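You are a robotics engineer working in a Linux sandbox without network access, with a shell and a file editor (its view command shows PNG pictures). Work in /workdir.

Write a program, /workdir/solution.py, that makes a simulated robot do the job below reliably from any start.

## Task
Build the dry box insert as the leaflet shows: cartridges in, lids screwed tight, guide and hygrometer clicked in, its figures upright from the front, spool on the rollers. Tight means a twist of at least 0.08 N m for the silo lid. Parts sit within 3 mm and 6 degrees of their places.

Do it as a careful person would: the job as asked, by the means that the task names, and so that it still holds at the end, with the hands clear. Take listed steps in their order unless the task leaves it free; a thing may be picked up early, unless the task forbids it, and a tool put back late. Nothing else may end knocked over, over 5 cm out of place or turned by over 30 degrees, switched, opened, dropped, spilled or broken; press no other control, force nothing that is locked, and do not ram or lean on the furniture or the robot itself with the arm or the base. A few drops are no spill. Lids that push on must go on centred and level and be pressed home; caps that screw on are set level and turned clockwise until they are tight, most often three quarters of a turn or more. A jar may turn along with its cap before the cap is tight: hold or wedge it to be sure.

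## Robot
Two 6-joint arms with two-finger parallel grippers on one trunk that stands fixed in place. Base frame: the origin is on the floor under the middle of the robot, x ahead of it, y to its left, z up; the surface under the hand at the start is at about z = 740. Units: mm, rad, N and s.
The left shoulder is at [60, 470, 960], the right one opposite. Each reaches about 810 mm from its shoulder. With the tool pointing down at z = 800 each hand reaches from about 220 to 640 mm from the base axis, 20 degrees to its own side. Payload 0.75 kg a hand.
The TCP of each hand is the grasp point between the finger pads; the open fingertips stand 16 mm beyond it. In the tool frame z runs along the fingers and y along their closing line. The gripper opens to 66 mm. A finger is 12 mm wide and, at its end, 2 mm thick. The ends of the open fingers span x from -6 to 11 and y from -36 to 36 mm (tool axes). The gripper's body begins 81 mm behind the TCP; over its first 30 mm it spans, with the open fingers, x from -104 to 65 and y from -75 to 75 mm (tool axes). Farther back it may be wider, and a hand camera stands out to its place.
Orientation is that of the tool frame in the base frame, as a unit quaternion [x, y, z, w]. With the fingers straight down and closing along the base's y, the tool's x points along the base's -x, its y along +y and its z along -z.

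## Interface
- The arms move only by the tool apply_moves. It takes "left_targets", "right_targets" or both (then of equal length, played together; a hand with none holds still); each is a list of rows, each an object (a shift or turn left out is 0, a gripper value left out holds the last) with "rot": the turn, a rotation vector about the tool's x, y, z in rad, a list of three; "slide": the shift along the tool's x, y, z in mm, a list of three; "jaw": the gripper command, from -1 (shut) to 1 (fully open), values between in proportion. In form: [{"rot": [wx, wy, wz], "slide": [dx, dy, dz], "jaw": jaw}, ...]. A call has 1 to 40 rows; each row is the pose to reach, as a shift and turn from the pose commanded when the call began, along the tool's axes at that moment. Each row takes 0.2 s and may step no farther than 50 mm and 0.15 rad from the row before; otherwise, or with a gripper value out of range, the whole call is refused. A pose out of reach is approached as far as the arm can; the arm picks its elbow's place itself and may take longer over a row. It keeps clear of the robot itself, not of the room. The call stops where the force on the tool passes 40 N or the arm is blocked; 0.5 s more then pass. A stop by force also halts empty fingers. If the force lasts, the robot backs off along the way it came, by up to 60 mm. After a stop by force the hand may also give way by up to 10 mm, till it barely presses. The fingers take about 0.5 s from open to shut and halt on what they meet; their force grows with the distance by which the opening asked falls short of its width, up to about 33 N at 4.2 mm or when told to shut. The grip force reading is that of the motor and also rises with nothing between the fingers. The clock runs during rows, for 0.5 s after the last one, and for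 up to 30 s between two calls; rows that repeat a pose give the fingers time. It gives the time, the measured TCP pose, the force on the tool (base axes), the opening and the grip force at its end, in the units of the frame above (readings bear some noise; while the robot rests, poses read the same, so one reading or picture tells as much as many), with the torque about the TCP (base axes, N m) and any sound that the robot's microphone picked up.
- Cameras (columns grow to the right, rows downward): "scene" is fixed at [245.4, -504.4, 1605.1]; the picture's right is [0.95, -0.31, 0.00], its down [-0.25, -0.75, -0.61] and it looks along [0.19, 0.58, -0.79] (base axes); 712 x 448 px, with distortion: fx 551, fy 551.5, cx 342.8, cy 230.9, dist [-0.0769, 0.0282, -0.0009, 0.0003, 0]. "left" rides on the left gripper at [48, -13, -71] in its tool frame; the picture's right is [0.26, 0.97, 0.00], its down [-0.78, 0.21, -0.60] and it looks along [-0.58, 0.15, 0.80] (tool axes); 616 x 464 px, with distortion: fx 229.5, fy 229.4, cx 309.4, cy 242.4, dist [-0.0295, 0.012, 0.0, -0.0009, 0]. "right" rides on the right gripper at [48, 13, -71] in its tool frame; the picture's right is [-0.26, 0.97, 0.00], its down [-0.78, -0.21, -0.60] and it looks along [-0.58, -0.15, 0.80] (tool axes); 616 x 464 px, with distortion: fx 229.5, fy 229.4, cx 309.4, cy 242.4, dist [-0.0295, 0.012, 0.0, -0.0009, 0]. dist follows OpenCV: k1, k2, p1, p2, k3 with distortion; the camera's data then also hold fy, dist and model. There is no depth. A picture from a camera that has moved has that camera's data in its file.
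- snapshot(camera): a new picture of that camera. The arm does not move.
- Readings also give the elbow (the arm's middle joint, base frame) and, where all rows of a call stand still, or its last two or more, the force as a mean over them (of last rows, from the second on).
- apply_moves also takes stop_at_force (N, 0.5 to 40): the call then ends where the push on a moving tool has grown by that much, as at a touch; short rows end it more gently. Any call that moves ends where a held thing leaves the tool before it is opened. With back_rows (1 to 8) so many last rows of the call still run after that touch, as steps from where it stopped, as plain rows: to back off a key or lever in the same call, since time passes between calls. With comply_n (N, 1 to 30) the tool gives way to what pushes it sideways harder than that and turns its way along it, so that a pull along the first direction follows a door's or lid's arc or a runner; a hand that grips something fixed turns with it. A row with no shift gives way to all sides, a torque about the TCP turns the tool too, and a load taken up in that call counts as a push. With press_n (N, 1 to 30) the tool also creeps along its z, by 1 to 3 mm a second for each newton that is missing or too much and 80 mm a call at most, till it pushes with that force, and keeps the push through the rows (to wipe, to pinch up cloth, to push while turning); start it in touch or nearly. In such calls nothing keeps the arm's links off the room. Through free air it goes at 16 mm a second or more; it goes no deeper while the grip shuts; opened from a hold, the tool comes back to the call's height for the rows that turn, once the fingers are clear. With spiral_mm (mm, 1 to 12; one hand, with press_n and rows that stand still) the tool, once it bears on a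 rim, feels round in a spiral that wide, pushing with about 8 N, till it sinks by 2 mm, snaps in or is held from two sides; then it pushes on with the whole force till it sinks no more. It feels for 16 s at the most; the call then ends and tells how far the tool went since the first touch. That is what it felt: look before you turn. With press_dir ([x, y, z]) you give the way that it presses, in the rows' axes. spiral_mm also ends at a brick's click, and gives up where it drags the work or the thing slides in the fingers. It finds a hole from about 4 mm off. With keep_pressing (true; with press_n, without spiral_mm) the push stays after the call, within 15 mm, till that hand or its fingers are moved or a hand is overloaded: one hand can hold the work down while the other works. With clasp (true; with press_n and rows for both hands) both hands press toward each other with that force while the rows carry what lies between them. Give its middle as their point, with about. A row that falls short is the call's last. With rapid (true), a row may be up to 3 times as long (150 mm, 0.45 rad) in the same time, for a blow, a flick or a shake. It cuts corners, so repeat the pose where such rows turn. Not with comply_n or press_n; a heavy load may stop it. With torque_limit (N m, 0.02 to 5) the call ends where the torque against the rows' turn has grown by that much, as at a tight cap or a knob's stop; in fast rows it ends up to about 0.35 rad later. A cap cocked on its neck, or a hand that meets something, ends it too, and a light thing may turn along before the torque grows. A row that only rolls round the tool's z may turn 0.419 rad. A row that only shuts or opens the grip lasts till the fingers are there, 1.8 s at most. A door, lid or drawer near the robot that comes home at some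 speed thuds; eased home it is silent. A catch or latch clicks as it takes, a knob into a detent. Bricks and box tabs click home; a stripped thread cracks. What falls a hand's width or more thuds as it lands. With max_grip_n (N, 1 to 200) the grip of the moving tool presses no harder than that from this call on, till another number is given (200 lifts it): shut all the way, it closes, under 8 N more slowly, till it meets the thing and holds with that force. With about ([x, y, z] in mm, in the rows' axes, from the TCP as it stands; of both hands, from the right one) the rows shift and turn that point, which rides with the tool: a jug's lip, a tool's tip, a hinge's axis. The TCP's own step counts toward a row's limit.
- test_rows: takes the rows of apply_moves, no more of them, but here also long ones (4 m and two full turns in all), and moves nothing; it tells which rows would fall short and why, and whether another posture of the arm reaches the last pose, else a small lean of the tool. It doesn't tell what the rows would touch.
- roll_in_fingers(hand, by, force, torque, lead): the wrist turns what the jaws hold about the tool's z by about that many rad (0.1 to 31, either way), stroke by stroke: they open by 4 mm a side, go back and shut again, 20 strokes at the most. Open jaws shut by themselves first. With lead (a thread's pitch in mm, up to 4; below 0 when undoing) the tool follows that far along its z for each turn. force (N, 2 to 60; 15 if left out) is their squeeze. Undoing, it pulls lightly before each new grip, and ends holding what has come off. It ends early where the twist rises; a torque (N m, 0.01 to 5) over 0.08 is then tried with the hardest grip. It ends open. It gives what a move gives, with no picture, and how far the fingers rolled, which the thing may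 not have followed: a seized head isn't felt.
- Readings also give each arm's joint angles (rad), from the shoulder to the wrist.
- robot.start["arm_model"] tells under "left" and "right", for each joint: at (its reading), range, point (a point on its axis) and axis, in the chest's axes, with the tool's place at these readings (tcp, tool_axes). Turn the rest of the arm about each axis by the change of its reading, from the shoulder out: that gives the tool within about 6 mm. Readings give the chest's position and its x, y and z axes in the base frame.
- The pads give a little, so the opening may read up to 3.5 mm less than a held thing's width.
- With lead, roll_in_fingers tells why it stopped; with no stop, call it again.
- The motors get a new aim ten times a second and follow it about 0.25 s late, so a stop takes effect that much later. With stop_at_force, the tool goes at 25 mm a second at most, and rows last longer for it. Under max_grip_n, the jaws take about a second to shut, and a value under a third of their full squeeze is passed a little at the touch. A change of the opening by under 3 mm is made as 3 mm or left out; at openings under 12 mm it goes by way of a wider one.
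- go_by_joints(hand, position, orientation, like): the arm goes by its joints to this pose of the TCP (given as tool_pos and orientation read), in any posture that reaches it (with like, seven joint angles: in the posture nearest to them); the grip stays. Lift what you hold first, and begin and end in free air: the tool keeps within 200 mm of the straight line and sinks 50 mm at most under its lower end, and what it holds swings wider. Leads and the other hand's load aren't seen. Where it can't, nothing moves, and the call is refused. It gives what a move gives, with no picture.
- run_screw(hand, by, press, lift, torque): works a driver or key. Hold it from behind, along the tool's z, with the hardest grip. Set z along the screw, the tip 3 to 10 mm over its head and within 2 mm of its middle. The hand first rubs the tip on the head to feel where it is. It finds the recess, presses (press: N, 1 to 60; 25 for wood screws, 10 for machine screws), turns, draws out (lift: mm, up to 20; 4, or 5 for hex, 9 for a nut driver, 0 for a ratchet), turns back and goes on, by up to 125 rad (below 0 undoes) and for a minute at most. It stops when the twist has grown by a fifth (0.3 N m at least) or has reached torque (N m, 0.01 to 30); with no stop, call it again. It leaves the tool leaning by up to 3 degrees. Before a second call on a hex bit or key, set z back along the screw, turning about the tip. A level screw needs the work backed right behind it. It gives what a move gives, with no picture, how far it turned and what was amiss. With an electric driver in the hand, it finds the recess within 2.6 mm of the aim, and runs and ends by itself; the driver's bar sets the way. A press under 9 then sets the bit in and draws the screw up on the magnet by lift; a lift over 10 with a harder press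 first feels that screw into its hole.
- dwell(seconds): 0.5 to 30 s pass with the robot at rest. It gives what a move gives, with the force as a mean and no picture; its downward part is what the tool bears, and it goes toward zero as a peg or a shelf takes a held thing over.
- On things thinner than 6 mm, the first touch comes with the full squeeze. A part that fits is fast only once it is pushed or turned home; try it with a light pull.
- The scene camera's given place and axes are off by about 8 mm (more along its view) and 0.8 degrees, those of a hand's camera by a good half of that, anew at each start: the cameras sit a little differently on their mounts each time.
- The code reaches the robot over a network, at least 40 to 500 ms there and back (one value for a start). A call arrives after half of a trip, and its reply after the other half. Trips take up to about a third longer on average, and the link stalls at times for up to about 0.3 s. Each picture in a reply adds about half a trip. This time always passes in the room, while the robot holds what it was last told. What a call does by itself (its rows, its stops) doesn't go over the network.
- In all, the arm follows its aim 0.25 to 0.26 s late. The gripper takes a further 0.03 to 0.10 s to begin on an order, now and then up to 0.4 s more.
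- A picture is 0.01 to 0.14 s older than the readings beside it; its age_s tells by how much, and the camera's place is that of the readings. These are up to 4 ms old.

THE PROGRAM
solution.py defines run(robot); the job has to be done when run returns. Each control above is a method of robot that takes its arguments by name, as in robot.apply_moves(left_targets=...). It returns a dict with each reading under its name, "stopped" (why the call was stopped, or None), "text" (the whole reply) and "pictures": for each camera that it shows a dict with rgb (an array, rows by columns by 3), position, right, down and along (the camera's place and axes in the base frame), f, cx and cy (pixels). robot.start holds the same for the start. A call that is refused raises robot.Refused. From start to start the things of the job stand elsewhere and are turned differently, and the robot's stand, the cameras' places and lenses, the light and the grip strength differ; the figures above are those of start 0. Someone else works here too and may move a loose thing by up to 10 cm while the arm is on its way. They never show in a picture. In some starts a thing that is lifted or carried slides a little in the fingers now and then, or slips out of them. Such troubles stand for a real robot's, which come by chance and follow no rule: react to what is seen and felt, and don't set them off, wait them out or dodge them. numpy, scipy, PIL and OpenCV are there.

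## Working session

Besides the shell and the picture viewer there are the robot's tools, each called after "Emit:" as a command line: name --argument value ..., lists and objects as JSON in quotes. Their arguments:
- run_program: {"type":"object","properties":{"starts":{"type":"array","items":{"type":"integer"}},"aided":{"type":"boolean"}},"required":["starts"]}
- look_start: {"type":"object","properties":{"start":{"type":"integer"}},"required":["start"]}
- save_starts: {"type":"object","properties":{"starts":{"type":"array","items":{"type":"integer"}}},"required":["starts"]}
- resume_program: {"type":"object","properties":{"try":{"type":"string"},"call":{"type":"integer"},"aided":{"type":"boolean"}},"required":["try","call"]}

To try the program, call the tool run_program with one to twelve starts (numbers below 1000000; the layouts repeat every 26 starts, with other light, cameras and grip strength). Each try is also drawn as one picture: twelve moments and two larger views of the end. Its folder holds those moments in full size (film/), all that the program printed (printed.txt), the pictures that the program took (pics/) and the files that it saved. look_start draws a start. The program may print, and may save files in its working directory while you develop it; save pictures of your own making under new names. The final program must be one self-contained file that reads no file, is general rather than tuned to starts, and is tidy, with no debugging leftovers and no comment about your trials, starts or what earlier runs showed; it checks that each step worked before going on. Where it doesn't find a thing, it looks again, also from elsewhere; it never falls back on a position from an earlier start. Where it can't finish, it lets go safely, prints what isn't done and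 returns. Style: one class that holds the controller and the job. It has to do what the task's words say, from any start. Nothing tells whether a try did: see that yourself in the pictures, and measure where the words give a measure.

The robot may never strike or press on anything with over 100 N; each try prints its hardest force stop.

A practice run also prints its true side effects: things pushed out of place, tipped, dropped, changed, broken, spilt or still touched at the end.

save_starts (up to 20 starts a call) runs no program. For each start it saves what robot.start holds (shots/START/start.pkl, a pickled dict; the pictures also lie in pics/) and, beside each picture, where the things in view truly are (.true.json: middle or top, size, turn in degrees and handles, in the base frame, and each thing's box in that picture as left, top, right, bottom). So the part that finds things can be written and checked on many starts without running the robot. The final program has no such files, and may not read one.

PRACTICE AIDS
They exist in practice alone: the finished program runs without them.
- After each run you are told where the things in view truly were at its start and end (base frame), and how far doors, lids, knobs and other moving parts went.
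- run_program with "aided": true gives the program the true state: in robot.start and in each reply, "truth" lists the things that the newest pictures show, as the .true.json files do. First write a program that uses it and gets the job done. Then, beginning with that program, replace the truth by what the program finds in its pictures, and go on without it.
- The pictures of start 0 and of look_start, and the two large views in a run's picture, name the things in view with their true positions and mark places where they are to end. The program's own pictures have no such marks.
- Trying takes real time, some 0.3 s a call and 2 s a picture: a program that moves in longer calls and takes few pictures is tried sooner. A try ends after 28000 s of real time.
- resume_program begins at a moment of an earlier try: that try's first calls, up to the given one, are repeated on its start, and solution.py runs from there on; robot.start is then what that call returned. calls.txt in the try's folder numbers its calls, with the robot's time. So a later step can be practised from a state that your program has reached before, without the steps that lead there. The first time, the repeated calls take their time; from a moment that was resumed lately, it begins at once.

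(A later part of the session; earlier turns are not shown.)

```bash
cd /workdir && cat src/g_kinds.py src/h_paint.py src/m_control.py
```

```text
# ---------------------------------------------------------------- what goes where
# For each kind of part, in the leaflet's order: the hand that fits it, its seats in the chassis, the heights
# above a seat at which it first meets the chassis and at which it rests until it is made fast, its width in
# the grip, how far the fingers open for it, its radius on the table, its weight (N), how it stands on the
# table, how much higher in its holder, how many turns of it are worth trying in a picture, and how far its
# height and tilt may differ.

AXLE = np.array([[0.0, 1, 0], [0, 0, 1], [1, 0, 0]])
KINDS = {
    "roller": SimpleNamespace(hand="left", seats=[pose((x, 0, 22), AXLE) for x in (POCKET_X, -POCKET_X)],
                              mouth=16, unfast=0, width=22.3, wide=36, radius=38, weight=0.3,
                              stance=pose((0, 0, 15), AXLE), perch=4.5, turns=12, play=(2.0, 0.05)),
    "cartridge": SimpleNamespace(hand="right", seats=[pose((x, 0, 5)) for x in (-SILO_X, SILO_X)],
                                 mouth=40, unfast=3, width=28.7, wide=52, radius=15, weight=0.3,
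                                 stance=pose(), perch=0, turns=1, play=(1.5, 0.006)),
    "lid": SimpleNamespace(hand="right", seats=[pose((x, 0, 36)) for x in (-SILO_X, SILO_X)],
                           mouth=22, unfast=4.5, width=46.5, wide=66, radius=24, weight=0.2,
                           stance=pose(), perch=0, turns=1, play=(1.5, 0.006)),
    "hygrometer": SimpleNamespace(hand="right", seats=[pose((0, RING_Y, 5))],
                                  mouth=8, unfast=1, width=40, wide=62, radius=21, weight=0.2,
                                  stance=pose(), perch=0, turns=6, play=(1.5, 0.006)),
    "guide": SimpleNamespace(hand="left", seats=[pose((SOCKET_X, 0, 5))],
                             mouth=12, unfast=3, width=19.5, wide=40, radius=12, weight=0.2,
                             stance=pose(), perch=4, turns=9, play=(1.5, 0.01)),
    "spool": SimpleNamespace(hand="left", seats=[pose((0, 0, 92), AXLE)],
                             mouth=8, unfast=0, width=42, wide=66, radius=72, weight=2.8,
                             stance=pose((0, 0, 70), AXLE), perch=5, turns=12, play=(2.0, 0.01)),
}
TIGHT, STROKE, HUB = 0.08, 5.2, 46.0
ALL_ROUND = np.radians(np.arange(0, 360, 15))
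GRIP_HEIGHTS = {"cartridge": 46.0, "lid": 18.0, "hygrometer": 18.0, "guide": 58.0}
# The ways in which the tall parts lie on the table once they have toppled.
TOPPLED = {"cartridge": [pose((0, -27, 14.7), AXLE)],
           "guide": [pose((0, -41, 7), AXLE), pose((0, -41, 9.75), AXLE) @ flat(0, 0, 0, np.pi / 2)]}


def standing(kind, place):
    """The pose of a part that stands on the table or in its holder, with the x, y and yaw of this place."""
    yaw = heading(place[:3, 2]) - np.pi / 2 if kind in ("roller", "spool") else heading(place[:3, 0])
    return flat(*place[:2, 3], TABLE + KINDS[kind].perch, yaw) @ KINDS[kind].stance


def leaning(place):
    """The sine of the angle by which a part's axis is off the vertical or the level, whichever is nearer."""
    return min(abs(place[2, 2]), np.hypot(*place[:2, 2]))


def toppled(kind, place):
    return kind in TOPPLED and abs(place[2, 2]) < 0.8


def twins(kind, place):
    """The places that look the same as this one: a cartridge is alike at both ends."""
    return [place, place @ pose((0, 0, 54), rot(np.pi * EX))] if kind == "cartridge" else [place]


def doubt_at(place, shift, height, tilt, turn):
    """The covariance of a step of a part, in its own axes, from deviations in the base's axes."""
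    axes = np.kron(np.eye(2), place[:3, :3])
    return axes.T @ np.diag([shift, shift, height, tilt, tilt, turn]) ** 2 @ axes


def align(kind, place, goal):
    """Of the poses in which a part is as good as at its goal, the one that is turned the least from place."""
    axis = goal[:3, 2]
    if kind == "hygrometer":
        return goal
    if kind == "guide":
        return goal if place[:3, 0] @ goal[:3, 0] > 0 else goal @ flat(0, 0, 0, np.pi)
    if kind in ("roller", "spool") and place[:3, 2] @ axis < 0:
        axis = -axis
    return pose(goal[:3, 3], between(place[:3, 2], axis) @ place[:3, :3])


def grasps_from_above(point, yaws, pitches=(0, 10, 20, 30, 40), leans=(0,), pad=PAD):
    return [(pose(point, pointing(yaw, pitch, lean)) @ pose(-pad), 12 * pitch + 3 * (pitch > 0) + 10 * abs(lean))
            for yaw in yaws for pitch in np.radians(pitches) for lean in np.radians(leans)]


def grasps(kind, place):
    """Tool poses that grip a part at this place, each with a cost."""
    centre, both_ways = place[:3, 3], np.array([0, np.pi])
    if kind == "spool":
        return [(pose(centre + HUB * EZ - 4 * level(yaw), pointing(yaw + skew, np.pi / 2) @ rot(EZ * roll))
                 @ pose((-PAD[0], 0, 0)), 60 * abs(skew)) for yaw in heading(place[:3, 2]) + both_ways
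                for skew in np.radians([0, -8, 8, -16, 16]) for roll in (-np.pi / 2, np.pi / 2)]
    if kind == "roller":
        return [(tool, cost + 0.2 * abs(shift)) for shift in (0, -11, 11) for tool, cost in grasps_from_above(
            carry(place, shift * EZ), heading(place[:3, 2]) + both_ways, (0, 15), (0, -10, 10, -20, 20))]
    if toppled(kind, place):
        # Gripped aslant from its top end, it comes upright as the hand tips the other way.
        return [grasp for one in twins(kind, place) for grasp in grasps_from_above(
            carry(one, EZ * GRIP_HEIGHTS[kind]) + 4 * EZ * (kind == "guide"), [heading(one[:3, 2])],
            np.degrees(np.arcsin(one[2, 2])) - (20, 30, 40))]
    point = carry(place, EZ * GRIP_HEIGHTS[kind])
    if kind == "guide":
        return grasps_from_above(point, heading(place[:3, 0]) + both_ways, (0, -10, 10, 20, 30))
    return grasps_from_above(point, ALL_ROUND, (0, 10, 20, 30, 40, 45, 50), pad=LID_PAD if kind == "lid" else PAD)


def squared(kind, held):
    """How a part lies in the tool's axes once the fingers have shut on it and set it straight between them."""
    held = min(twins(kind, held), key=lambda one: one[2, 2])
    (x, y, z), axis = held[:3, 3], held[:3, 2]
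    return pose((x, np.sign(y) * HUB * (kind == "spool"), z), between(axis, unit(axis * (1, 0, 1))) @ held[:3, :3])


def grip_width(kind, held):
    """How wide a part is between the fingers; a toppled guide may be held by its flat faces."""
    return 11.9 if kind == "guide" and abs(held[1, 0]) > 0.7 else KINDS[kind].width


def slipped(arm):
    return arm.load is not None and arm.opening < grip_width(arm.load.kind, arm.held) - 8


def landings(kind, held, goal):
    """Tool poses that bring a part, held like this, to its goal."""
    places = [tool @ held for tool, _ in grasps(kind, goal)]
    aligned = [align(kind, place, goal) for place in places]
    misfits = [apart(a, b) for a, b in zip(places, aligned)]
    return [place @ inverse(held) for place, misfit in zip(aligned, misfits) if misfit < min(misfits) + 4]


# ---------------------------------------------------------------- colours
# Each kind's range of brightness, of red over green and of blue over green, as logarithms relative
# to the table's own; and the height and the size of the patch that shows it.

PAINTS = {
    "chassis": ((-1.2, -0.25, 0.11), (0.1, 0.1, 0.36), 6, None),
    "roller": ((-0.35, -0.25, 0.09), (1.0, 0.1, 0.36), 22, 9),
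    "cartridge": ((-1.6, 0.2, -3.0), (0.2, 1.5, -0.3), 25, 9),
    "lid": ((-1.5, -1.5, 0.5), (0.2, -0.2, 2.0), 18, 12),
    "hygrometer": ((-9.0, -0.3, -0.3), (-1.0, 0.3, 0.3), 12, 13),
    "guide": ((-2.3, -3.0, -0.7), (0.0, -0.4, 0.05), 48, 9),
    "spool": ((-9.0, -0.2, -0.3), (-0.6, 1.0, 2.0), 75, 40),
}
LOOKOUTS = ((400, 250), (570, 250), (480, 70), (480, 430), (300, 100), (660, 80), (270, 300))
CELL = 4.0
CELLS = np.moveaxis(np.mgrid[180:790:CELL, -620:620:CELL], 0, -1)


def from_above(view, camera, height):
    """The logarithm of the picture on the cells of a level plane, and which cells show."""
    points = carry(inverse(camera), np.dstack([CELLS, np.full(CELLS.shape[:2], TABLE + height)]))
    pixels = project(view, points)
    shows = (pixels > 0).all(-1) & (pixels < view["image"].shape[1::-1]).all(-1) & (points[..., 2] > 10)
    for form, place, _ in view["cover"]:
        back = inverse(place)
        shows[shows] = ~hidden(form, back[:3, 3], carry(back, points[shows]), 3.0)
    return np.log(sample(view["image"], pixels) + 8), shows


def paint_map(view, camera, kind):
    """On the cells: 1 where the kind's colour shows, -1 where another does, 0 where nothing shows."""
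    low, high, height, _ = PAINTS[kind]
    colour, shows = from_above(view, camera, height)
    if shows.any():
        colour = colour - np.median(colour[shows], 0)
    tint = np.dstack([colour.mean(-1), colour[..., 0] - colour[..., 1], colour[..., 2] - colour[..., 1]])
    return (shows * np.where(((tint > low) & (tint < high)).all(-1), 1, -1)).astype(np.float32)


def patches(view, camera, kind):
    """The middles of the largest patches of a kind's colour."""
    paint, size = np.maximum(paint_map(view, camera, kind), 0), PAINTS[kind][3] / CELL
    dense = cv2.GaussianBlur(paint, (0, 0), size) - cv2.GaussianBlur(paint, (0, 0), 3 * size)
    peaks = (dense > 0.15) & (dense >= cv2.dilate(dense, np.ones((9, 9))))
    labels, middles = cv2.connectedComponents((dense > 0.1).astype(np.uint8))[1], []
    for peak in np.argwhere(peaks)[np.argsort(-dense[peaks])[:10]]:
        cells, middle = CELLS[labels == labels[tuple(peak)]], CELLS[tuple(peak)]
        for _ in range(3):
            middle = cells[np.linalg.norm(cells - middle, axis=1) < 1.3 * max(KINDS[kind].radius, 20)].mean(0)
        near = np.linalg.norm(camera[:3, 3] - (*middle, TABLE)) < 490
        if near and all(np.hypot(*(middle - one)) > 8 for one in middles):
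            middles.append(middle)
    return middles


def chassis_guesses(view, camera):
    """The places at which the chassis' plate covers the most of its colour, the likeliest first."""
    paint = paint_map(view, camera, "chassis")
    around = np.mgrid[-200:201:CELL, -200:201:CELL].reshape(2, -1).T
    found = []
    for yaw in np.radians(np.arange(0, 360, 6)):
        edge = plate_gaps(*(around @ rot(EZ * yaw)[:2, :2]).T)
        stencil = ((edge < 0) - 0.7 * (edge > 10) * (edge < 30)).astype(np.float32).reshape(101, 101)
        score = cv2.filter2D(paint, -1, stencil, borderType=cv2.BORDER_CONSTANT)
        found.append((score.max(), *CELLS.reshape(-1, 2)[score.argmax()], yaw))
    found = np.array(found)
    peaks = found[(found[:, 0] >= np.roll(found[:, 0], 1)) & (found[:, 0] > np.roll(found[:, 0], -1))]
    return [flat(x, y, TABLE, yaw) for _, x, y, yaw in peaks[np.argsort(-peaks[:, 0])[:3]]]


def figures_up(view, place):
    """The hygrometer's place, turned so that the large figures of its display lie toward its y."""
    band = np.array([(x, y, DISPLAY) for x in (-11, -9.5, -8, -6.5, 6.5, 8, 9.5, 11) for y in (3, 4, 5, 6)])
    upper, lower = (sample(view["image"], project(view, carry(place, band * (1, side, 1)))).mean() for side in (1, -1))
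    return place if upper < lower else place @ flat(0, 0, 0, np.pi)


# ---------------------------------------------------------------- the controller and the job

class Builder:
    def __init__(self, robot):
        self.robot, start = robot, robot.start
        # Where the chassis was last stood, the present step's part, and whether that has taken hold of the chassis.
        self.stood, self.part, self.joined = None, None, False
        chest = pose(start["chest position"], np.array(start["chest axes"]).T)
        self.arms = {hand: make_arm(start["arm_model"][hand], chest) for hand in HANDS}
        self.note(start)
        for number, (hand, arm) in enumerate(self.arms.items()):
            arm.aim, arm.lag, arm.way, arm.strain = arm.joints.copy(), LAG.copy(), np.zeros(6), np.zeros(6)
            arm.lost, arm.load, arm.held, arm.weight, arm.jaw = True, None, None, 0.0, 1.0
            arm.slot = slice(15 * number, 15 * number + 15)
            arm.mount = inverse(forward(arm, arm.joints)[0]) @ make_view(start["pictures"][hand])["given"]
            arm.looked = arm.joints.copy()
        # One Kalman filter holds the errors of both arms and the chassis' x, y and yaw.
        self.state = np.zeros(33)
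        self.spread = np.diag(np.r_[ARM_DOUBT, ARM_DOUBT, 1, 1, 1] ** 2)
        self.forms = {kind: make() for kind, make in SHAPES.items()}
        self.body = SimpleNamespace(kind="chassis", place=np.eye(4), state="seated", seat=np.eye(4))
        self.things, self.holders = [self.body], []
        self.steps, self.setbacks = [(kind, seat) for kind, spec in KINDS.items() for seat in spec.seats], 0

    # ------------------------------------------------------------ moving

    def note(self, reply):
        self.reply = reply
        self.joined = self.joined or "snap" in (reply.get("heard") or "")
        for hand, arm in self.arms.items():
            joints = np.array(reply[hand + "_joint angles"])[JOINTS]
            tool, rates = forward(arm, joints)
            miss = reply[hand + "_tool_pos"] - tool[:3, 3]
            arm.joints = joints + rates[:3].T @ np.linalg.solve(rates[:3] @ rates[:3].T + 1e4 * np.eye(3), miss)
            arm.opening = reply[hand + "_opening"]

    def tool(self, hand):
        arm = self.arms[hand]
        return true_tool(arm, arm.joints, self.state[arm.slot])

    def joints(self, hand, tool):
        arm = self.arms[hand]
        return joints_for(arm, tool, self.state[arm.slot])

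    def send(self, hand, aims, **options):
        """Gives the joints these aims, one a row. Tells why the robot stopped, if it did."""
        arm = self.arms[hand]
        poses = [forward(arm, arm.aim)[0]]
        for aim in aims:
            step = gap(poses[-1], forward(arm, aim)[0])
            count = int(max(np.linalg.norm(step[:3]) / 48, np.linalg.norm(step[3:]) / 0.14)) + 1
            poses += [poses[-1] @ nudge(step * k / count) for k in range(1, count + 1)]
        for first in range(0, len(poses) - 1, 40):
            steps = [gap(poses[first], one) for one in poses[first + 1:first + 41]]
            rows = [{"slide": step[:3].tolist(), "rot": step[3:].tolist(), "jaw": arm.jaw} for step in steps]
            self.note(self.robot.apply_moves(**{hand + "_targets": rows}, **options))
            if self.reply["stopped"]:
                break
        arm.aim = aims[-1]
        if self.reply["stopped"] or "press_n" in options or "out of reach" in self.reply["text"]:
            self.lose_aim(hand)
        if arm.jaw == -1 and slipped(arm):
            raise RuntimeError(f"the {arm.load.kind} has slipped out of the fingers")
        return self.reply["stopped"]

    def lose_aim(self, hand):
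        """The robot has shifted the commanded pose by itself: the next free move will tell where to."""
        arm = self.arms[hand]
        arm.aim, arm.strain, arm.lost = arm.joints.copy(), np.zeros(6), True

    @staticmethod
    def lag(arm, tool):
        return (arm.lag.mean(0) + arm.way * (arm.lag[0] - arm.lag[1]) / 2) * lag_scale(arm, tool)

    def follow(self, hand, tools, push=0.0, free=True, **options):
        """Leads the tool through these poses, aiming ahead of each joint by its friction and its load.
        A downward push (N) is built up on the way."""
        arm = self.arms[hand]
        path = [self.joints(hand, tool) for tool in tools]
        before, at, aim, aims = arm.joints, arm.joints, arm.aim - arm.strain, []
        strain = forward(arm, path[-1])[1][2] * (arm.weight - push) / 1000 / STIFFNESS
        for tool, joints, share in zip(tools, path, np.linspace(0, 1, len(path) + 1)[1:]):
            going = np.abs(joints - at) > 0.0007
            arm.way = np.where(going, np.sign(joints - at), arm.way)
            at = np.where(going, joints, at)
            aim = np.where(going, joints - self.lag(arm, tool), aim)
            aims.append(aim + share * strain + (1 - share) * arm.strain)
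        arm.strain = strain
        stopped = self.send(hand, aims + aims[-1:], **options)
        if free and not push and not stopped:
            surprise = (arm.joints - arm.aim + strain - self.lag(arm, tools[-1])) * (np.abs(at - before) > 0.004)
            if arm.lost:
                arm.aim = arm.aim + surprise
            else:
                arm.lag += np.clip(surprise, -0.01, 0.01) * np.where(arm.way == np.array([[1], [-1]]), 0.15, 0.05)
        return stopped

    def route(self, hand, target, corners=(), speed=1.0):
        """Tool poses along straight lines through the corners to a pose, easing in and out. The tool
        turns about the vertical in the sense that its roll joint allows."""
        arm = self.arms[hand]
        start = self.tool(hand)
        change = self.joints(hand, target) - arm.joints
        spin = sum(forward(arm, arm.joints + share * change)[1][5] @ change for share in (0.1, 0.3, 0.5, 0.7, 0.9)) / 5
        turn = target[:3, :3] @ start[:3, :3].T
        yaw = spin + wrap(np.arctan2(turn[1, 0] - turn[0, 1], turn[0, 0] + turn[1, 1]) - spin)
        tilt = rot_vector(rot(-EZ * yaw) @ turn)
        points = np.array([start[:3, 3], *corners, target[:3, 3]])
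        marks = np.r_[0, np.cumsum(np.linalg.norm(np.diff(points, axis=0), axis=1) + 1e-6)]
        span = max(marks[-1] / 40, np.hypot(yaw, np.linalg.norm(tilt)) / 0.13) / speed
        shares = np.sin(np.linspace(0, np.pi / 2, int(span + 1.5 * np.sqrt(span)) + 2)[1:]) ** 2
        return [pose([np.interp(share * marks[-1], marks, points[:, k]) for k in range(3)],
                     rot(EZ * yaw * share) @ rot(tilt * share) @ start[:3, :3]) for share in shares]

    def move(self, hand, target, corners=(), speed=1.0, **options):
        return self.follow(hand, self.route(hand, target, corners, speed), **options)

    def swing(self, hand, target):
        """Goes to a pose by the joints, as is needed where the wrist has to bend the other way."""
        arm = self.arms[hand]
        arm.way = np.zeros(6)
        goal = self.joints(hand, target) - self.lag(arm, target)
        legs = np.linspace(arm.joints, goal, int(2 * np.abs(goal - arm.joints).max()) + 2)[1:-1]
        for joints in [*legs[np.abs(legs[:, 4]) > 0.25], goal]:
            tool = forward(arm, joints)[0]
            self.note(self.robot.go_by_joints(
                hand=hand, position=tool[:3, 3].tolist(), like=np.insert(joints, 2, 0).tolist(),
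                orientation=Rotation.from_matrix(tool[:3, :3]).as_quat().tolist()))
            arm.aim, arm.strain, arm.lost = joints, np.zeros(6), False

    def grip(self, hand, opening, **options):
        arm = self.arms[hand]
        arm.jaw = float(np.clip(opening / 33 - 1, -1, 1))
        self.send(hand, [arm.aim], **options)
        return arm.opening

    # ------------------------------------------------------------ seeing

    def look(self, hand):
        arm = self.arms[hand]
        view = make_view(self.robot.snapshot(camera=hand)["pictures"][hand])
        view.update(hand=hand, joints=arm.joints, cover=[(fingers_shape(arm.opening)[1], inverse(arm.mount), 1.5)])
        # The step at the tool stands for flex that changes as the arm moves.
        keep = np.ones(33)
        keep[arm.slot][9:] = np.exp(-np.linalg.norm(arm.joints - arm.looked) / 1.5)
        fresh = np.zeros(33)
        fresh[arm.slot] = ARM_DOUBT ** 2
        self.state *= keep
        self.spread = self.spread * np.outer(keep, keep) + np.diag(fresh * (1 - keep ** 2))
        arm.looked = arm.joints
        return view

    def camera(self, view, state=None):
        arm = self.arms[view["hand"]]
        return true_tool(arm, view["joints"], (self.state if state is None else state)[arm.slot]) @ arm.mount

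    def chassis(self, state=None):
        x, y, yaw = (self.state if state is None else state)[30:]
        return flat(x, y, TABLE, yaw)

    def put_chassis(self, place, shift, turn):
        self.state[30:] = *place[:2, 3], heading(place[:3, 0])
        self.spread[30:] = self.spread[:, 30:] = 0
        self.spread[30:, 30:] = np.diag([shift, shift, turn]) ** 2
        self.place_seated()

    def place_seated(self):
        for thing in self.having("seated"):
            thing.place = self.chassis() @ thing.seat

    def having(self, state, kind=None):
        return [one for one in self.things if one.state == state and kind in (None, one.kind)]

    def forget(self, thing):
        self.things = [one for one in self.things if one is not thing]

    def find_mount(self, hand):
        """Finds where the camera sits on the hand from the open fingers in its picture."""
        arm = self.arms[hand]
        view = dict(self.look(hand), cover=[])
        form, given = fingers_shape(arm.opening)[0], inverse(arm.mount)
        fits = []
        for shift in [(0, 0, 0), *(5 * np.eye(3)), *(-5 * np.eye(3))]:
            start = slide_shape(view, form, given @ pose(shift), 30)[0]
            fits.append(fit_shape(view, form, start, [4, 4, 4, 0.008, 0.008, 0.008],
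                                  reaches=(16, 12, 8, 6, 4, 3, 2, 2), prior=given))
        best = max(fits, key=lambda fit: fit["count"])
        if best["share"] > 0.7:
            arm.mount = inverse(best["place"])
        return best["share"] > 0.7

    def cover(self, view, but=None):
        """The things that may hide something in a picture."""
        arm, back = self.arms[view["hand"]], inverse(self.camera(view))
        places = [(one, inverse(arm.mount) @ arm.held if one is arm.load else back @ one.place)
                  for one in self.things if one is not but and (one.state != "held" or one is arm.load)]
        return [(self.forms[one.kind], place, 1.0) for one, place in places]

    def see_chassis(self, view, start=None):
        """Fits the chassis near where it is believed to be and learns from it. Tells whether it was there."""
        def shown(state):
            return inverse(self.camera(view, state)) @ self.chassis(state)

        form, prior, cover = self.forms["chassis"], shown(self.state), self.cover(view, self.body)
        steps = np.diag(np.sqrt(np.diag(self.spread))) / 100
        rates = np.array([gap(prior, shown(self.state + step)) / step.sum() for step in steps]).T
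        doubt = rates @ self.spread @ rates.T + np.diag([0.15, 0.15, 0.2, 0.0015, 0.0015, 0.0007]) ** 2
        fit = fit_shape(view, form, prior if start is None else start, doubt, cover, (4, 3, 2, 2), prior)
        if fit["share"] < 0.7:
            start = slide_shape(view, form, prior, 30, cover)[0]
            other = fit_shape(view, form, start, doubt, cover, (12, 8, 8, 6, 4, 3, 2, 2), prior)
            fit = max(fit, other, key=lambda one: one["count"])
        step = gap(prior, fit["place"])
        if fit["share"] < 0.42 or fit["count"] < 50 or step @ np.linalg.solve(doubt, step) > 80:
            return False
        gain = self.spread @ rates.T @ np.linalg.inv(doubt)
        self.state = self.state + gain @ step
        self.state = self.state + gain @ gap(shown(self.state), fit["place"])
        left = np.linalg.inv(np.linalg.inv(doubt) + fit["info"] / 2)
        self.spread = self.spread - gain @ (doubt - left) @ gain.T
        self.place_seated()
        return True
```

```bash
cd /workdir && cat src/n_find.py src/n_handle.py src/o_stand.py
```

```text
    def on_chassis(self, place):
        return plate_gaps(*(inverse(self.chassis()) @ place)[:2, 3]) < 5

    def see(self, view, thing, shift=6.0, turn=0.1, play=None, share=0.5):
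        """Fits a thing near where it is believed to be. Tells whether it was there."""
        camera, form = self.camera(view), self.forms[thing.kind]
        prior, cover = inverse(camera) @ thing.place, self.cover(view, thing)
        height, tilt = play or ((6, 0.05) if self.on_chassis(thing.place) else KINDS[thing.kind].play)
        doubt = doubt_at(thing.place, shift, height, max(tilt, 0.3 * leaning(thing.place)), turn)
        fit = fit_shape(view, form, prior, doubt, cover, (5, 4, 3, 2, 2))
        if fit["share"] < 0.8:
            start = slide_shape(view, form, prior, int(np.clip(3 * shift * view["f"] / prior[2, 3], 6, 40)), cover)[0]
            fit = max(fit, fit_shape(view, form, start, doubt, cover, (8, 6, 4, 3, 2, 2), prior),
                      key=lambda one: one["count"])
        if fit["share"] < share or fit["count"] < 18:
            return False
        thing.place = camera @ (figures_up(view, fit["place"]) if thing.kind == "hygrometer" else fit["place"])
        return True

    def see_load(self, view):
        """Fits the held thing, which may have slid down, in its own hand's picture. Tells whether it was there."""
        arm = self.arms[view["hand"]]
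        prior = inverse(arm.mount) @ arm.held
        axes = np.kron(np.eye(2), arm.held[:3, :3])
        doubt = axes.T @ np.diag([2, 0.4, 2, 0.01, 0.04, 0.02]) ** 2 @ axes
        form = self.forms.get("held " + arm.load.kind, self.forms[arm.load.kind])
        down, wide = -self.camera(view)[2, :3], (20, 16, 12, 8, 6, 4, 3, 2, 2)
        fit = fit_shape(view, form, prior, doubt, (), (5, 4, 3, 2, 2))
        for slide in (0, 8, 16, 24):
            other = fit_shape(view, form, pose(slide * down) @ prior, 6 * doubt, (), wide)
            if other["count"] > fit["count"] and (not slide or other["share"] > fit["share"] + 0.08):
                fit = other
        if fit["share"] < 0.5 or fit["count"] < 25:
            return False
        # Blur makes a near thing look a little larger, and so nearer, than it is.
        arm.held = arm.mount @ pose(1.007 * fit["place"][:3, 3], fit["place"][:3, :3])
        return True

    # ------------------------------------------------------------ finding

    def find_chassis(self, view):
        """Fits the chassis wherever it shows in a picture. Tells whether it does."""
        if self.see_chassis(view):
            return True
        back, fits = inverse(self.camera(view)), []
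        for guess in chassis_guesses(view, self.camera(view)):
            cover = [(self.forms[one.kind], back @ guess @ one.seat, 1.0) for one in self.having("seated")[1:]]
            start = slide_shape(view, self.forms["chassis"], back @ guess, 12, cover)[0]
            fits.append(fit_shape(view, self.forms["chassis"], start, [30, 30, 20, 0.07, 0.07, 0.1], cover,
                                  (12, 10, 8, 8, 6, 6, 4, 3, 2, 2)))
        fit = max(fits, key=lambda one: one["count"], default={"share": 0})
        if fit["share"] < 0.5 or fit["count"] < 150:
            return False
        if self.see_chassis(view, fit["place"]):
            return True
        self.put_chassis(self.camera(view) @ fit["place"], 30, 0.2)
        return self.see_chassis(view, fit["place"])

    def look_at(self, hand, point, distance, turn=0, pitch=20):
        """A picture of a point on the table, or from where the hand is if it can't get to see that point."""
        self.use(hand)
        tool = self.viewpoint(hand, np.array([*point[:2], TABLE + 20]), distance, turn, pitch)
        if tool is not None:
            self.travel(hand, tool)
        return self.look(hand)

    def seek_chassis(self, hand):
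        side = 1 if hand == "left" else -1
        for point in (self.state[30:32], (470, 0), (400, 150), (400, -150), (580, 0)):
            for turn in (20, -20):
                if self.find_chassis(self.look_at(hand, point, 390, side * turn)):
                    return
        raise RuntimeError("the chassis is not to be seen")

    def check_chassis(self, hand):
        """Looks at the chassis from where the hand is, or else from elsewhere. Tells whether the hand could stay."""
        view = self.look(hand)
        if self.arms[hand].load:
            self.see_load(view)
        if self.find_chassis(view):
            return True
        self.seek_chassis(hand)
        return False

    def chances(self, kind):
        """The ways in which a free part may stand, the likeliest first: each as the poses to try, the height at
        which its colour shows, and how far its height and tilt may differ. One that is missed may have fallen."""
        spec, height = KINDS[kind], PAINTS[kind][2]
        upright = [flat(0, 0, spec.perch, yaw) @ spec.stance for yaw in np.arange(spec.turns) * np.pi / spec.turns]
        chances = [(upright, height, spec.play[0] + 1, max(spec.play[1], 0.02))]
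        if self.setbacks and len(self.having("loose", kind)) < self.wanted(kind):
            if kind in TOPPLED:
                chances.append(([flat(0, 0, 0, yaw) @ one for yaw in ALL_ROUND for one in TOPPLED[kind]], 12, 4, 0.1))
            chances.append(([pivot(height * EZ, 0.25 * level(yaw)) @ one for yaw in ALL_ROUND[::4] for one in upright],
                            height, 6, 0.1))
        return chances

    def spot(self, view, kind):
        """The places of the things of a kind that stand free in a picture."""
        camera, form, places = self.camera(view), self.forms[kind], []
        back, eye = inverse(camera), camera[:3, 3]
        cover = [(self.forms[one.kind], back @ one.place, 1.0) for one in self.things
                 if one.state == "seated" or one.state == "loose" and one.kind != kind]
        for x, y in patches(view, camera, kind):
            ray = np.array([x, y, TABLE + PAINTS[kind][2]]) - eye
            reach = int(np.clip(1.3 * PAINTS[kind][3] * view["f"] / np.linalg.norm(eye - (x, y, TABLE)), 6, 40))
            for fallen, (stances, height, rise, tilt) in enumerate(self.chances(kind)):
                foot = pose(eye + ray * (TABLE + height - eye[2]) / ray[2] - height * EZ)
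                starts = [(*slide_shape(view, form, back @ foot @ one, reach + 6 * fallen, cover), foot @ one)
                          for one in stances]
                fits = []
                for start, _, trial in sorted(starts, key=lambda one: -one[1])[:8 if fallen else 3]:
                    prior = pose((*(camera @ start)[:2, 3], trial[2, 3]), trial[:3, :3])
                    doubt = doubt_at(prior, 15, rise, tilt, 0.3)
                    fits.append(fit_shape(view, form, start, doubt, cover, (5, 4, 3, 3, 2, 2), back @ prior))
                fit = max(fits, key=lambda one: one["count"])
                if fit["share"] > 0.62 and fit["count"] > 35 and share_shown(view, form, fit["place"], cover) > 0.6:
                    place = camera @ (figures_up(view, fit["place"]) if kind == "hygrometer" else fit["place"])
                    places.append(place if kind == "roller" or fallen else standing(kind, place))
                    break
        return places

    def survey(self, view):
        """Brings the list of loose things up to date with a picture."""
        back = inverse(self.camera(view))
        for kind in reversed(KINDS):
            if not self.wanted(kind):
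                continue
            form, seen = self.forms[kind], []
            for place in self.spot(view, kind):
                same = [one for one in self.things for twin in twins(kind, place)
                        if one.kind == kind and beside(one.place, twin) < 25]
                if not same:
                    same = [SimpleNamespace(kind=kind, state="loose")]
                    self.things += same
                if same[0].state == "loose":
                    same[0].place = place
                    seen.append(same[0])
            for one in self.having("loose", kind):
                if (all(one is not other for other in seen) and np.linalg.norm((back @ one.place)[:3, 3]) < 400
                        and share_shown(view, form, back @ one.place, self.cover(view, one)) > 0.9
                        and not self.see(view, one, 10)):
                    self.forget(one)
        self.see_rest(view)

    def see_rest(self, view):
        """Fits the rest of the rollers and the guide, so that the fingers can keep clear of it."""
        for rest in self.having("idle"):
            return self.see(view, rest, play=(1.5, 0.006))
        for guide in self.having("loose", "guide"):
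            for yaw in heading(guide.place[:3, 0]) + np.array([0, np.pi]):
                place = flat(*guide.place[:2, 3], TABLE, yaw) @ pose(-REST_X * EX)
                rest = SimpleNamespace(kind="rest", state="idle", place=place)
                if self.see(view, rest, 6, 0.2, (1.5, 0.006), share=0.7):
                    self.things.append(rest)
                    return True
        return False

    def see_neighbours(self, view, thing):
        self.see_rest(view)
        for other in self.having("loose"):
            if other is not thing and beside(other.place, thing.place) < 100:
                self.see(view, other, 4)

    def wanted(self, kind):
        return sum(step[0] == kind for step in self.steps)

    def search(self, hand, counts, first=()):
        """Looks round, first at the points given, until so many loose things of each kind are known."""
        lookouts = [(hand, point, 0) for point in first]
        for one in (hand, HANDS[hand == "left"]):
            side = 1 if one == "left" else -1
            lookouts += [(one, (x, y * side), turn) for turn in (0, -40 * side) for x, y in LOOKOUTS]
        for number, (one, point, turn) in enumerate(lookouts):
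            if number >= len(first) and all(len(self.having("loose", kind)) >= count for kind, count in counts.items()):
                return
            self.survey(self.look_at(one, point, 330, turn))

    # ------------------------------------------------------------ keeping clear

    def room(self, points, skip=()):
        """How far the nearest of these points is from the table, the robot's stand and the things."""
        gaps = [points[:, 2].min() - TABLE + 6, np.maximum(points[:, 0] - 190, points[:, 2] - 845).min()]
        return min(gaps + [distance_to(self.forms[one.kind], carry(inverse(one.place), points)).min()
                           for one in self.things if one.state != "held" and all(one is not other for other in skip)])

    def hand_and_load(self, hand):
        """Points on the outside of the gripper and of what it holds, in the tool's axes."""
        arm = self.arms[hand]
        points = hand_points(max(arm.opening, 33 * (arm.jaw + 1)))
        if arm.load:
            return np.vstack([points, carry(arm.held, self.forms[arm.load.kind]["edges"][::4, :3])])
        return points

    def effort(self, hand, tool, reach_limit=REACH):
        """A cost for the arm's posture at a pose; infinite where it can't take it."""
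        arm = self.arms[hand]
        reach = np.linalg.norm(wrist_reach(arm, tool))
        if reach > reach_limit:
            return np.inf
        joints = self.joints(hand, tool)
        if (np.minimum(joints - arm.limits[0], arm.limits[1] - joints) < JOINT_MARGINS).any() or abs(joints[4]) < 0.25:
            return np.inf
        return (max(reach - 560, 0) ** 2 / 200 + 0.5 * joints[5] ** 2 + 30 * max(0.55 - abs(joints[4]), 0)
                + joints[3] ** 2 + (joints[3] - arm.joints[3]) ** 2)

    def viewpoint(self, hand, point, distance, turn=0, pitch=20):
        """An easy tool pose from which the hand's camera sees a point from that far. It looks about
        turn degrees to the left of the way from its shoulder, with the fingers tipped by about pitch."""
        arm, options = self.arms[hand], []
        outward = heading(point - arm.points[1])
        for left in range(-120, 121, 15):
            for tipped in range(0, 41, 10):
                for ahead in (0.2, 0.35, 0.5):
                    axes = pointing(outward + np.radians(left), np.radians(tipped))
                    tool = pose(point - axes @ (arm.mount[:3, 3] + distance * unit((-ahead, 0, 1))), axes)
                    cost = 0.1 * abs(left - turn) + 0.2 * abs(tipped - pitch) + 20 * ahead
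                    options.append((cost + self.effort(hand, tool), tool))
        for cost, tool in sorted(options, key=lambda one: one[0]):
            if cost < np.inf and tool[0, 3] > 230 and self.room(carry(tool, hand_points(66))) > 20:
                return tool
        return None

    def travel(self, hand, target):
        """Takes the hand and its load to a pose, rising as far as the things on the way ask."""
        arm = self.arms[hand]
        if arm.lost:
            self.swing(hand, self.tool(hand))
        if arm.joints[4] * self.joints(hand, target)[4] < 0:
            self.move(hand, pose((*self.tool(hand)[:2, 3], max(self.tool(hand)[2, 3], 980)), self.tool(hand)[:3, :3]))
            self.swing(hand, pose((*target[:2, 3], max(target[2, 3], 1000)), target[:3, :3]))
        start, points = self.tool(hand), self.hand_and_load(hand)
        enough = min(14, *(self.room(carry(end, points)) - 2 for end in (start, target)))
        for rise in (None, 0, 15, 30, 50, 75, 100, 140):
            top = max(start[2, 3], target[2, 3]) + (rise or 0)
            corners = [] if rise is None else [(*end[:2, 3], top) for end in (start, target)]
            if self.room(np.vstack([carry(tool, points) for tool in self.route(hand, target, corners, 0.5)])) > enough:
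                break
        return self.move(hand, target, corners, 0.7 if arm.load else 1.0)

    def park(self, hand):
        side = 1 if hand == "left" else -1
        place = pose((300, 520 * side, 980), pointing(0.3 * side))
        if np.linalg.norm(self.tool(hand)[:3, 3] - place[:3, 3]) > 50:
            self.travel(hand, place)

    def use(self, hand):
        """Gets the other hand out of the way."""
        self.park(HANDS[hand == "left"])

    # ------------------------------------------------------------ standing the chassis within reach

    def discs(self, skip=None):
        """What stands on the table beside the chassis, each as x, y and radius."""
        loose = [one for one in self.having("loose") if one is not skip]
        return self.holders + [(*one.place[:2, 3], KINDS[one.kind].radius) for one in loose]

    def seat_tools(self, kind, seat):
        """Tool poses in the chassis' axes from which a step can be done, each with a cost."""
        for spool in self.having("loose", "spool") if kind == "spool" else ():
            options = self.open_grasps("left", spool)
            if options:
                return [(tool, cost - options[0][0]) for cost, grasp in options
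                        for tool in landings(kind, inverse(grasp) @ spool.place, seat)]
        return grasps(kind, seat)[:None if KINDS[kind].hand == "left" else 1]

    def spare(self, kind, seat, places):
        """How much reach is left for a step, with the chassis at each of these places."""
        arm = self.arms[KINDS[kind].hand]
        return np.max([spare_reach(arm, places @ tool) - 3 * cost for tool, cost in self.seat_tools(kind, seat)], 0)

    def plan_way(self):
        """The way to a stand at which the next step can be done, and as many after it as may be."""
        discs = self.discs()

        def toll(stands):
            places = stand_poses(stands)
            spare = np.max([spare_reach(arm, places @ pose((x, 0, 30), DOWN))
                            for arm in self.arms.values() for x in (-SILO_X, SILO_X)], 0)
            return 1 + np.maximum(25 - chassis_gaps(stands, discs), 0) ** 2 / 30 + np.maximum(-spare, 0) / 20

        def price(stands):
            places = stand_poses(stands)
            spare = np.array([self.spare(kind, seat, places) for kind, seat in self.steps])
            doable = np.cumprod(spare > 2, 0)
            return (1e5 * (1 - doable[0]) + 1500 * (1 - doable[-1]) + 300 * (1 - doable).sum(0)
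                    + (doable * np.maximum(22 - spare, 0) ** 2).sum(0) / 3
                    + 5 * np.maximum(22 - chassis_gaps(stands, discs), 0) ** 2)

        return cheapest_way(self.state[30:], toll, price)

    def choose_handle(self, way):
        """The hand and the grip (on a bare silo, the socket or a roller's pocket) that get farthest along a way."""
        seated = self.having("seated")
        taken = [(one.kind, one.seat[0, 3]) for one in seated]
        grips = [(*grasp, 37) for x in (-SILO_X, SILO_X) if ("lid", x) not in taken
                 for grasp in grasps_from_above((x, 0, 36), ALL_ROUND)]
        if ("guide", SOCKET_X) not in taken:
            grips += [(tool, cost + 3, 27) for tool, cost in grasps_from_above((SOCKET_X, 0, 15), (0, np.pi))]
        grips += [(tool, cost + 6, 32) for x in (-POCKET_X, POCKET_X) for y in (-36, 36)
                  for tool, cost in grasps_from_above((x, y, 22), (np.pi / 2, -np.pi / 2))]
        places, options = stand_poses(way), []
        for hand, arm in self.arms.items():
            for grip, cost, width in grips:
                count = np.argmin(np.r_[spare_reach(arm, places @ grip) > 0, False])
                options.append((cost + 0.02 * grip[:2, 3] @ -grip[:2, 0], count, hand, grip, width))
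        best, choice = -np.inf, None
        for cost, count, hand, grip, width in sorted(options, key=lambda one: one[0] - 10 * one[1]):
            if count < 2 or 10 * count - cost < best:
                break
            points, tools, efforts = hand_points(width + 20), places @ grip, []
            if self.room(carry(tools[0], points), [self.body]) < 2:
                continue
            for before, tool in zip([tools[0], *tools], tools[:count]):
                effort = self.effort(hand, tool)
                if (effort == np.inf or np.abs(self.joints(hand, tool) - self.joints(hand, before)).max() > 1
                        or self.room(carry(tool, points), seated) < 6):
                    break
                efforts.append(effort)
            if len(efforts) > 1 and 10 * len(efforts) - cost - max(efforts) > best:
                best, choice = 10 * len(efforts) - cost - max(efforts), (hand, grip, width, places[:len(efforts)])
        return choice

    def drag(self, hand, grip, width, places):
        """Slides the chassis over the table through these places."""
        self.use(hand)
        self.travel(hand, self.chassis() @ grip @ pose((0, 0, -90)))
        self.grip(hand, width + 20)
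        for back in (35, 0):
            believed = self.chassis()
            if not self.check_chassis(hand) or np.linalg.norm(((self.chassis() - believed) @ grip)[:3, 3]) > 20:
                return
            self.move(hand, self.chassis() @ grip @ pose((0, 0, -back)), speed=0.6)
        if abs(self.grip(hand, 0) - width) < 5:
            hold = inverse(self.chassis()) @ self.tool(hand)
            halves = [a @ nudge(gap(a, b) * share) for a, b in zip(places, places[1:]) for share in (0.5, 1)]
            self.follow(hand, [pose(EZ) @ place @ grip for place in halves], free=False)
            self.put_chassis(self.tool(hand) @ inverse(hold), 4, 0.04)
        self.grip(hand, width + 20)
        self.move(hand, self.tool(hand) @ pose((0, 0, -90)))
        self.check_chassis(hand)

    def stand_chassis(self):
        for _ in range(6):
            way = self.plan_way()
            choice = self.choose_handle(way) if len(way) > 1 else None
            if choice is None:
                break
            self.drag(*choice)
        self.stood = self.chassis()
```

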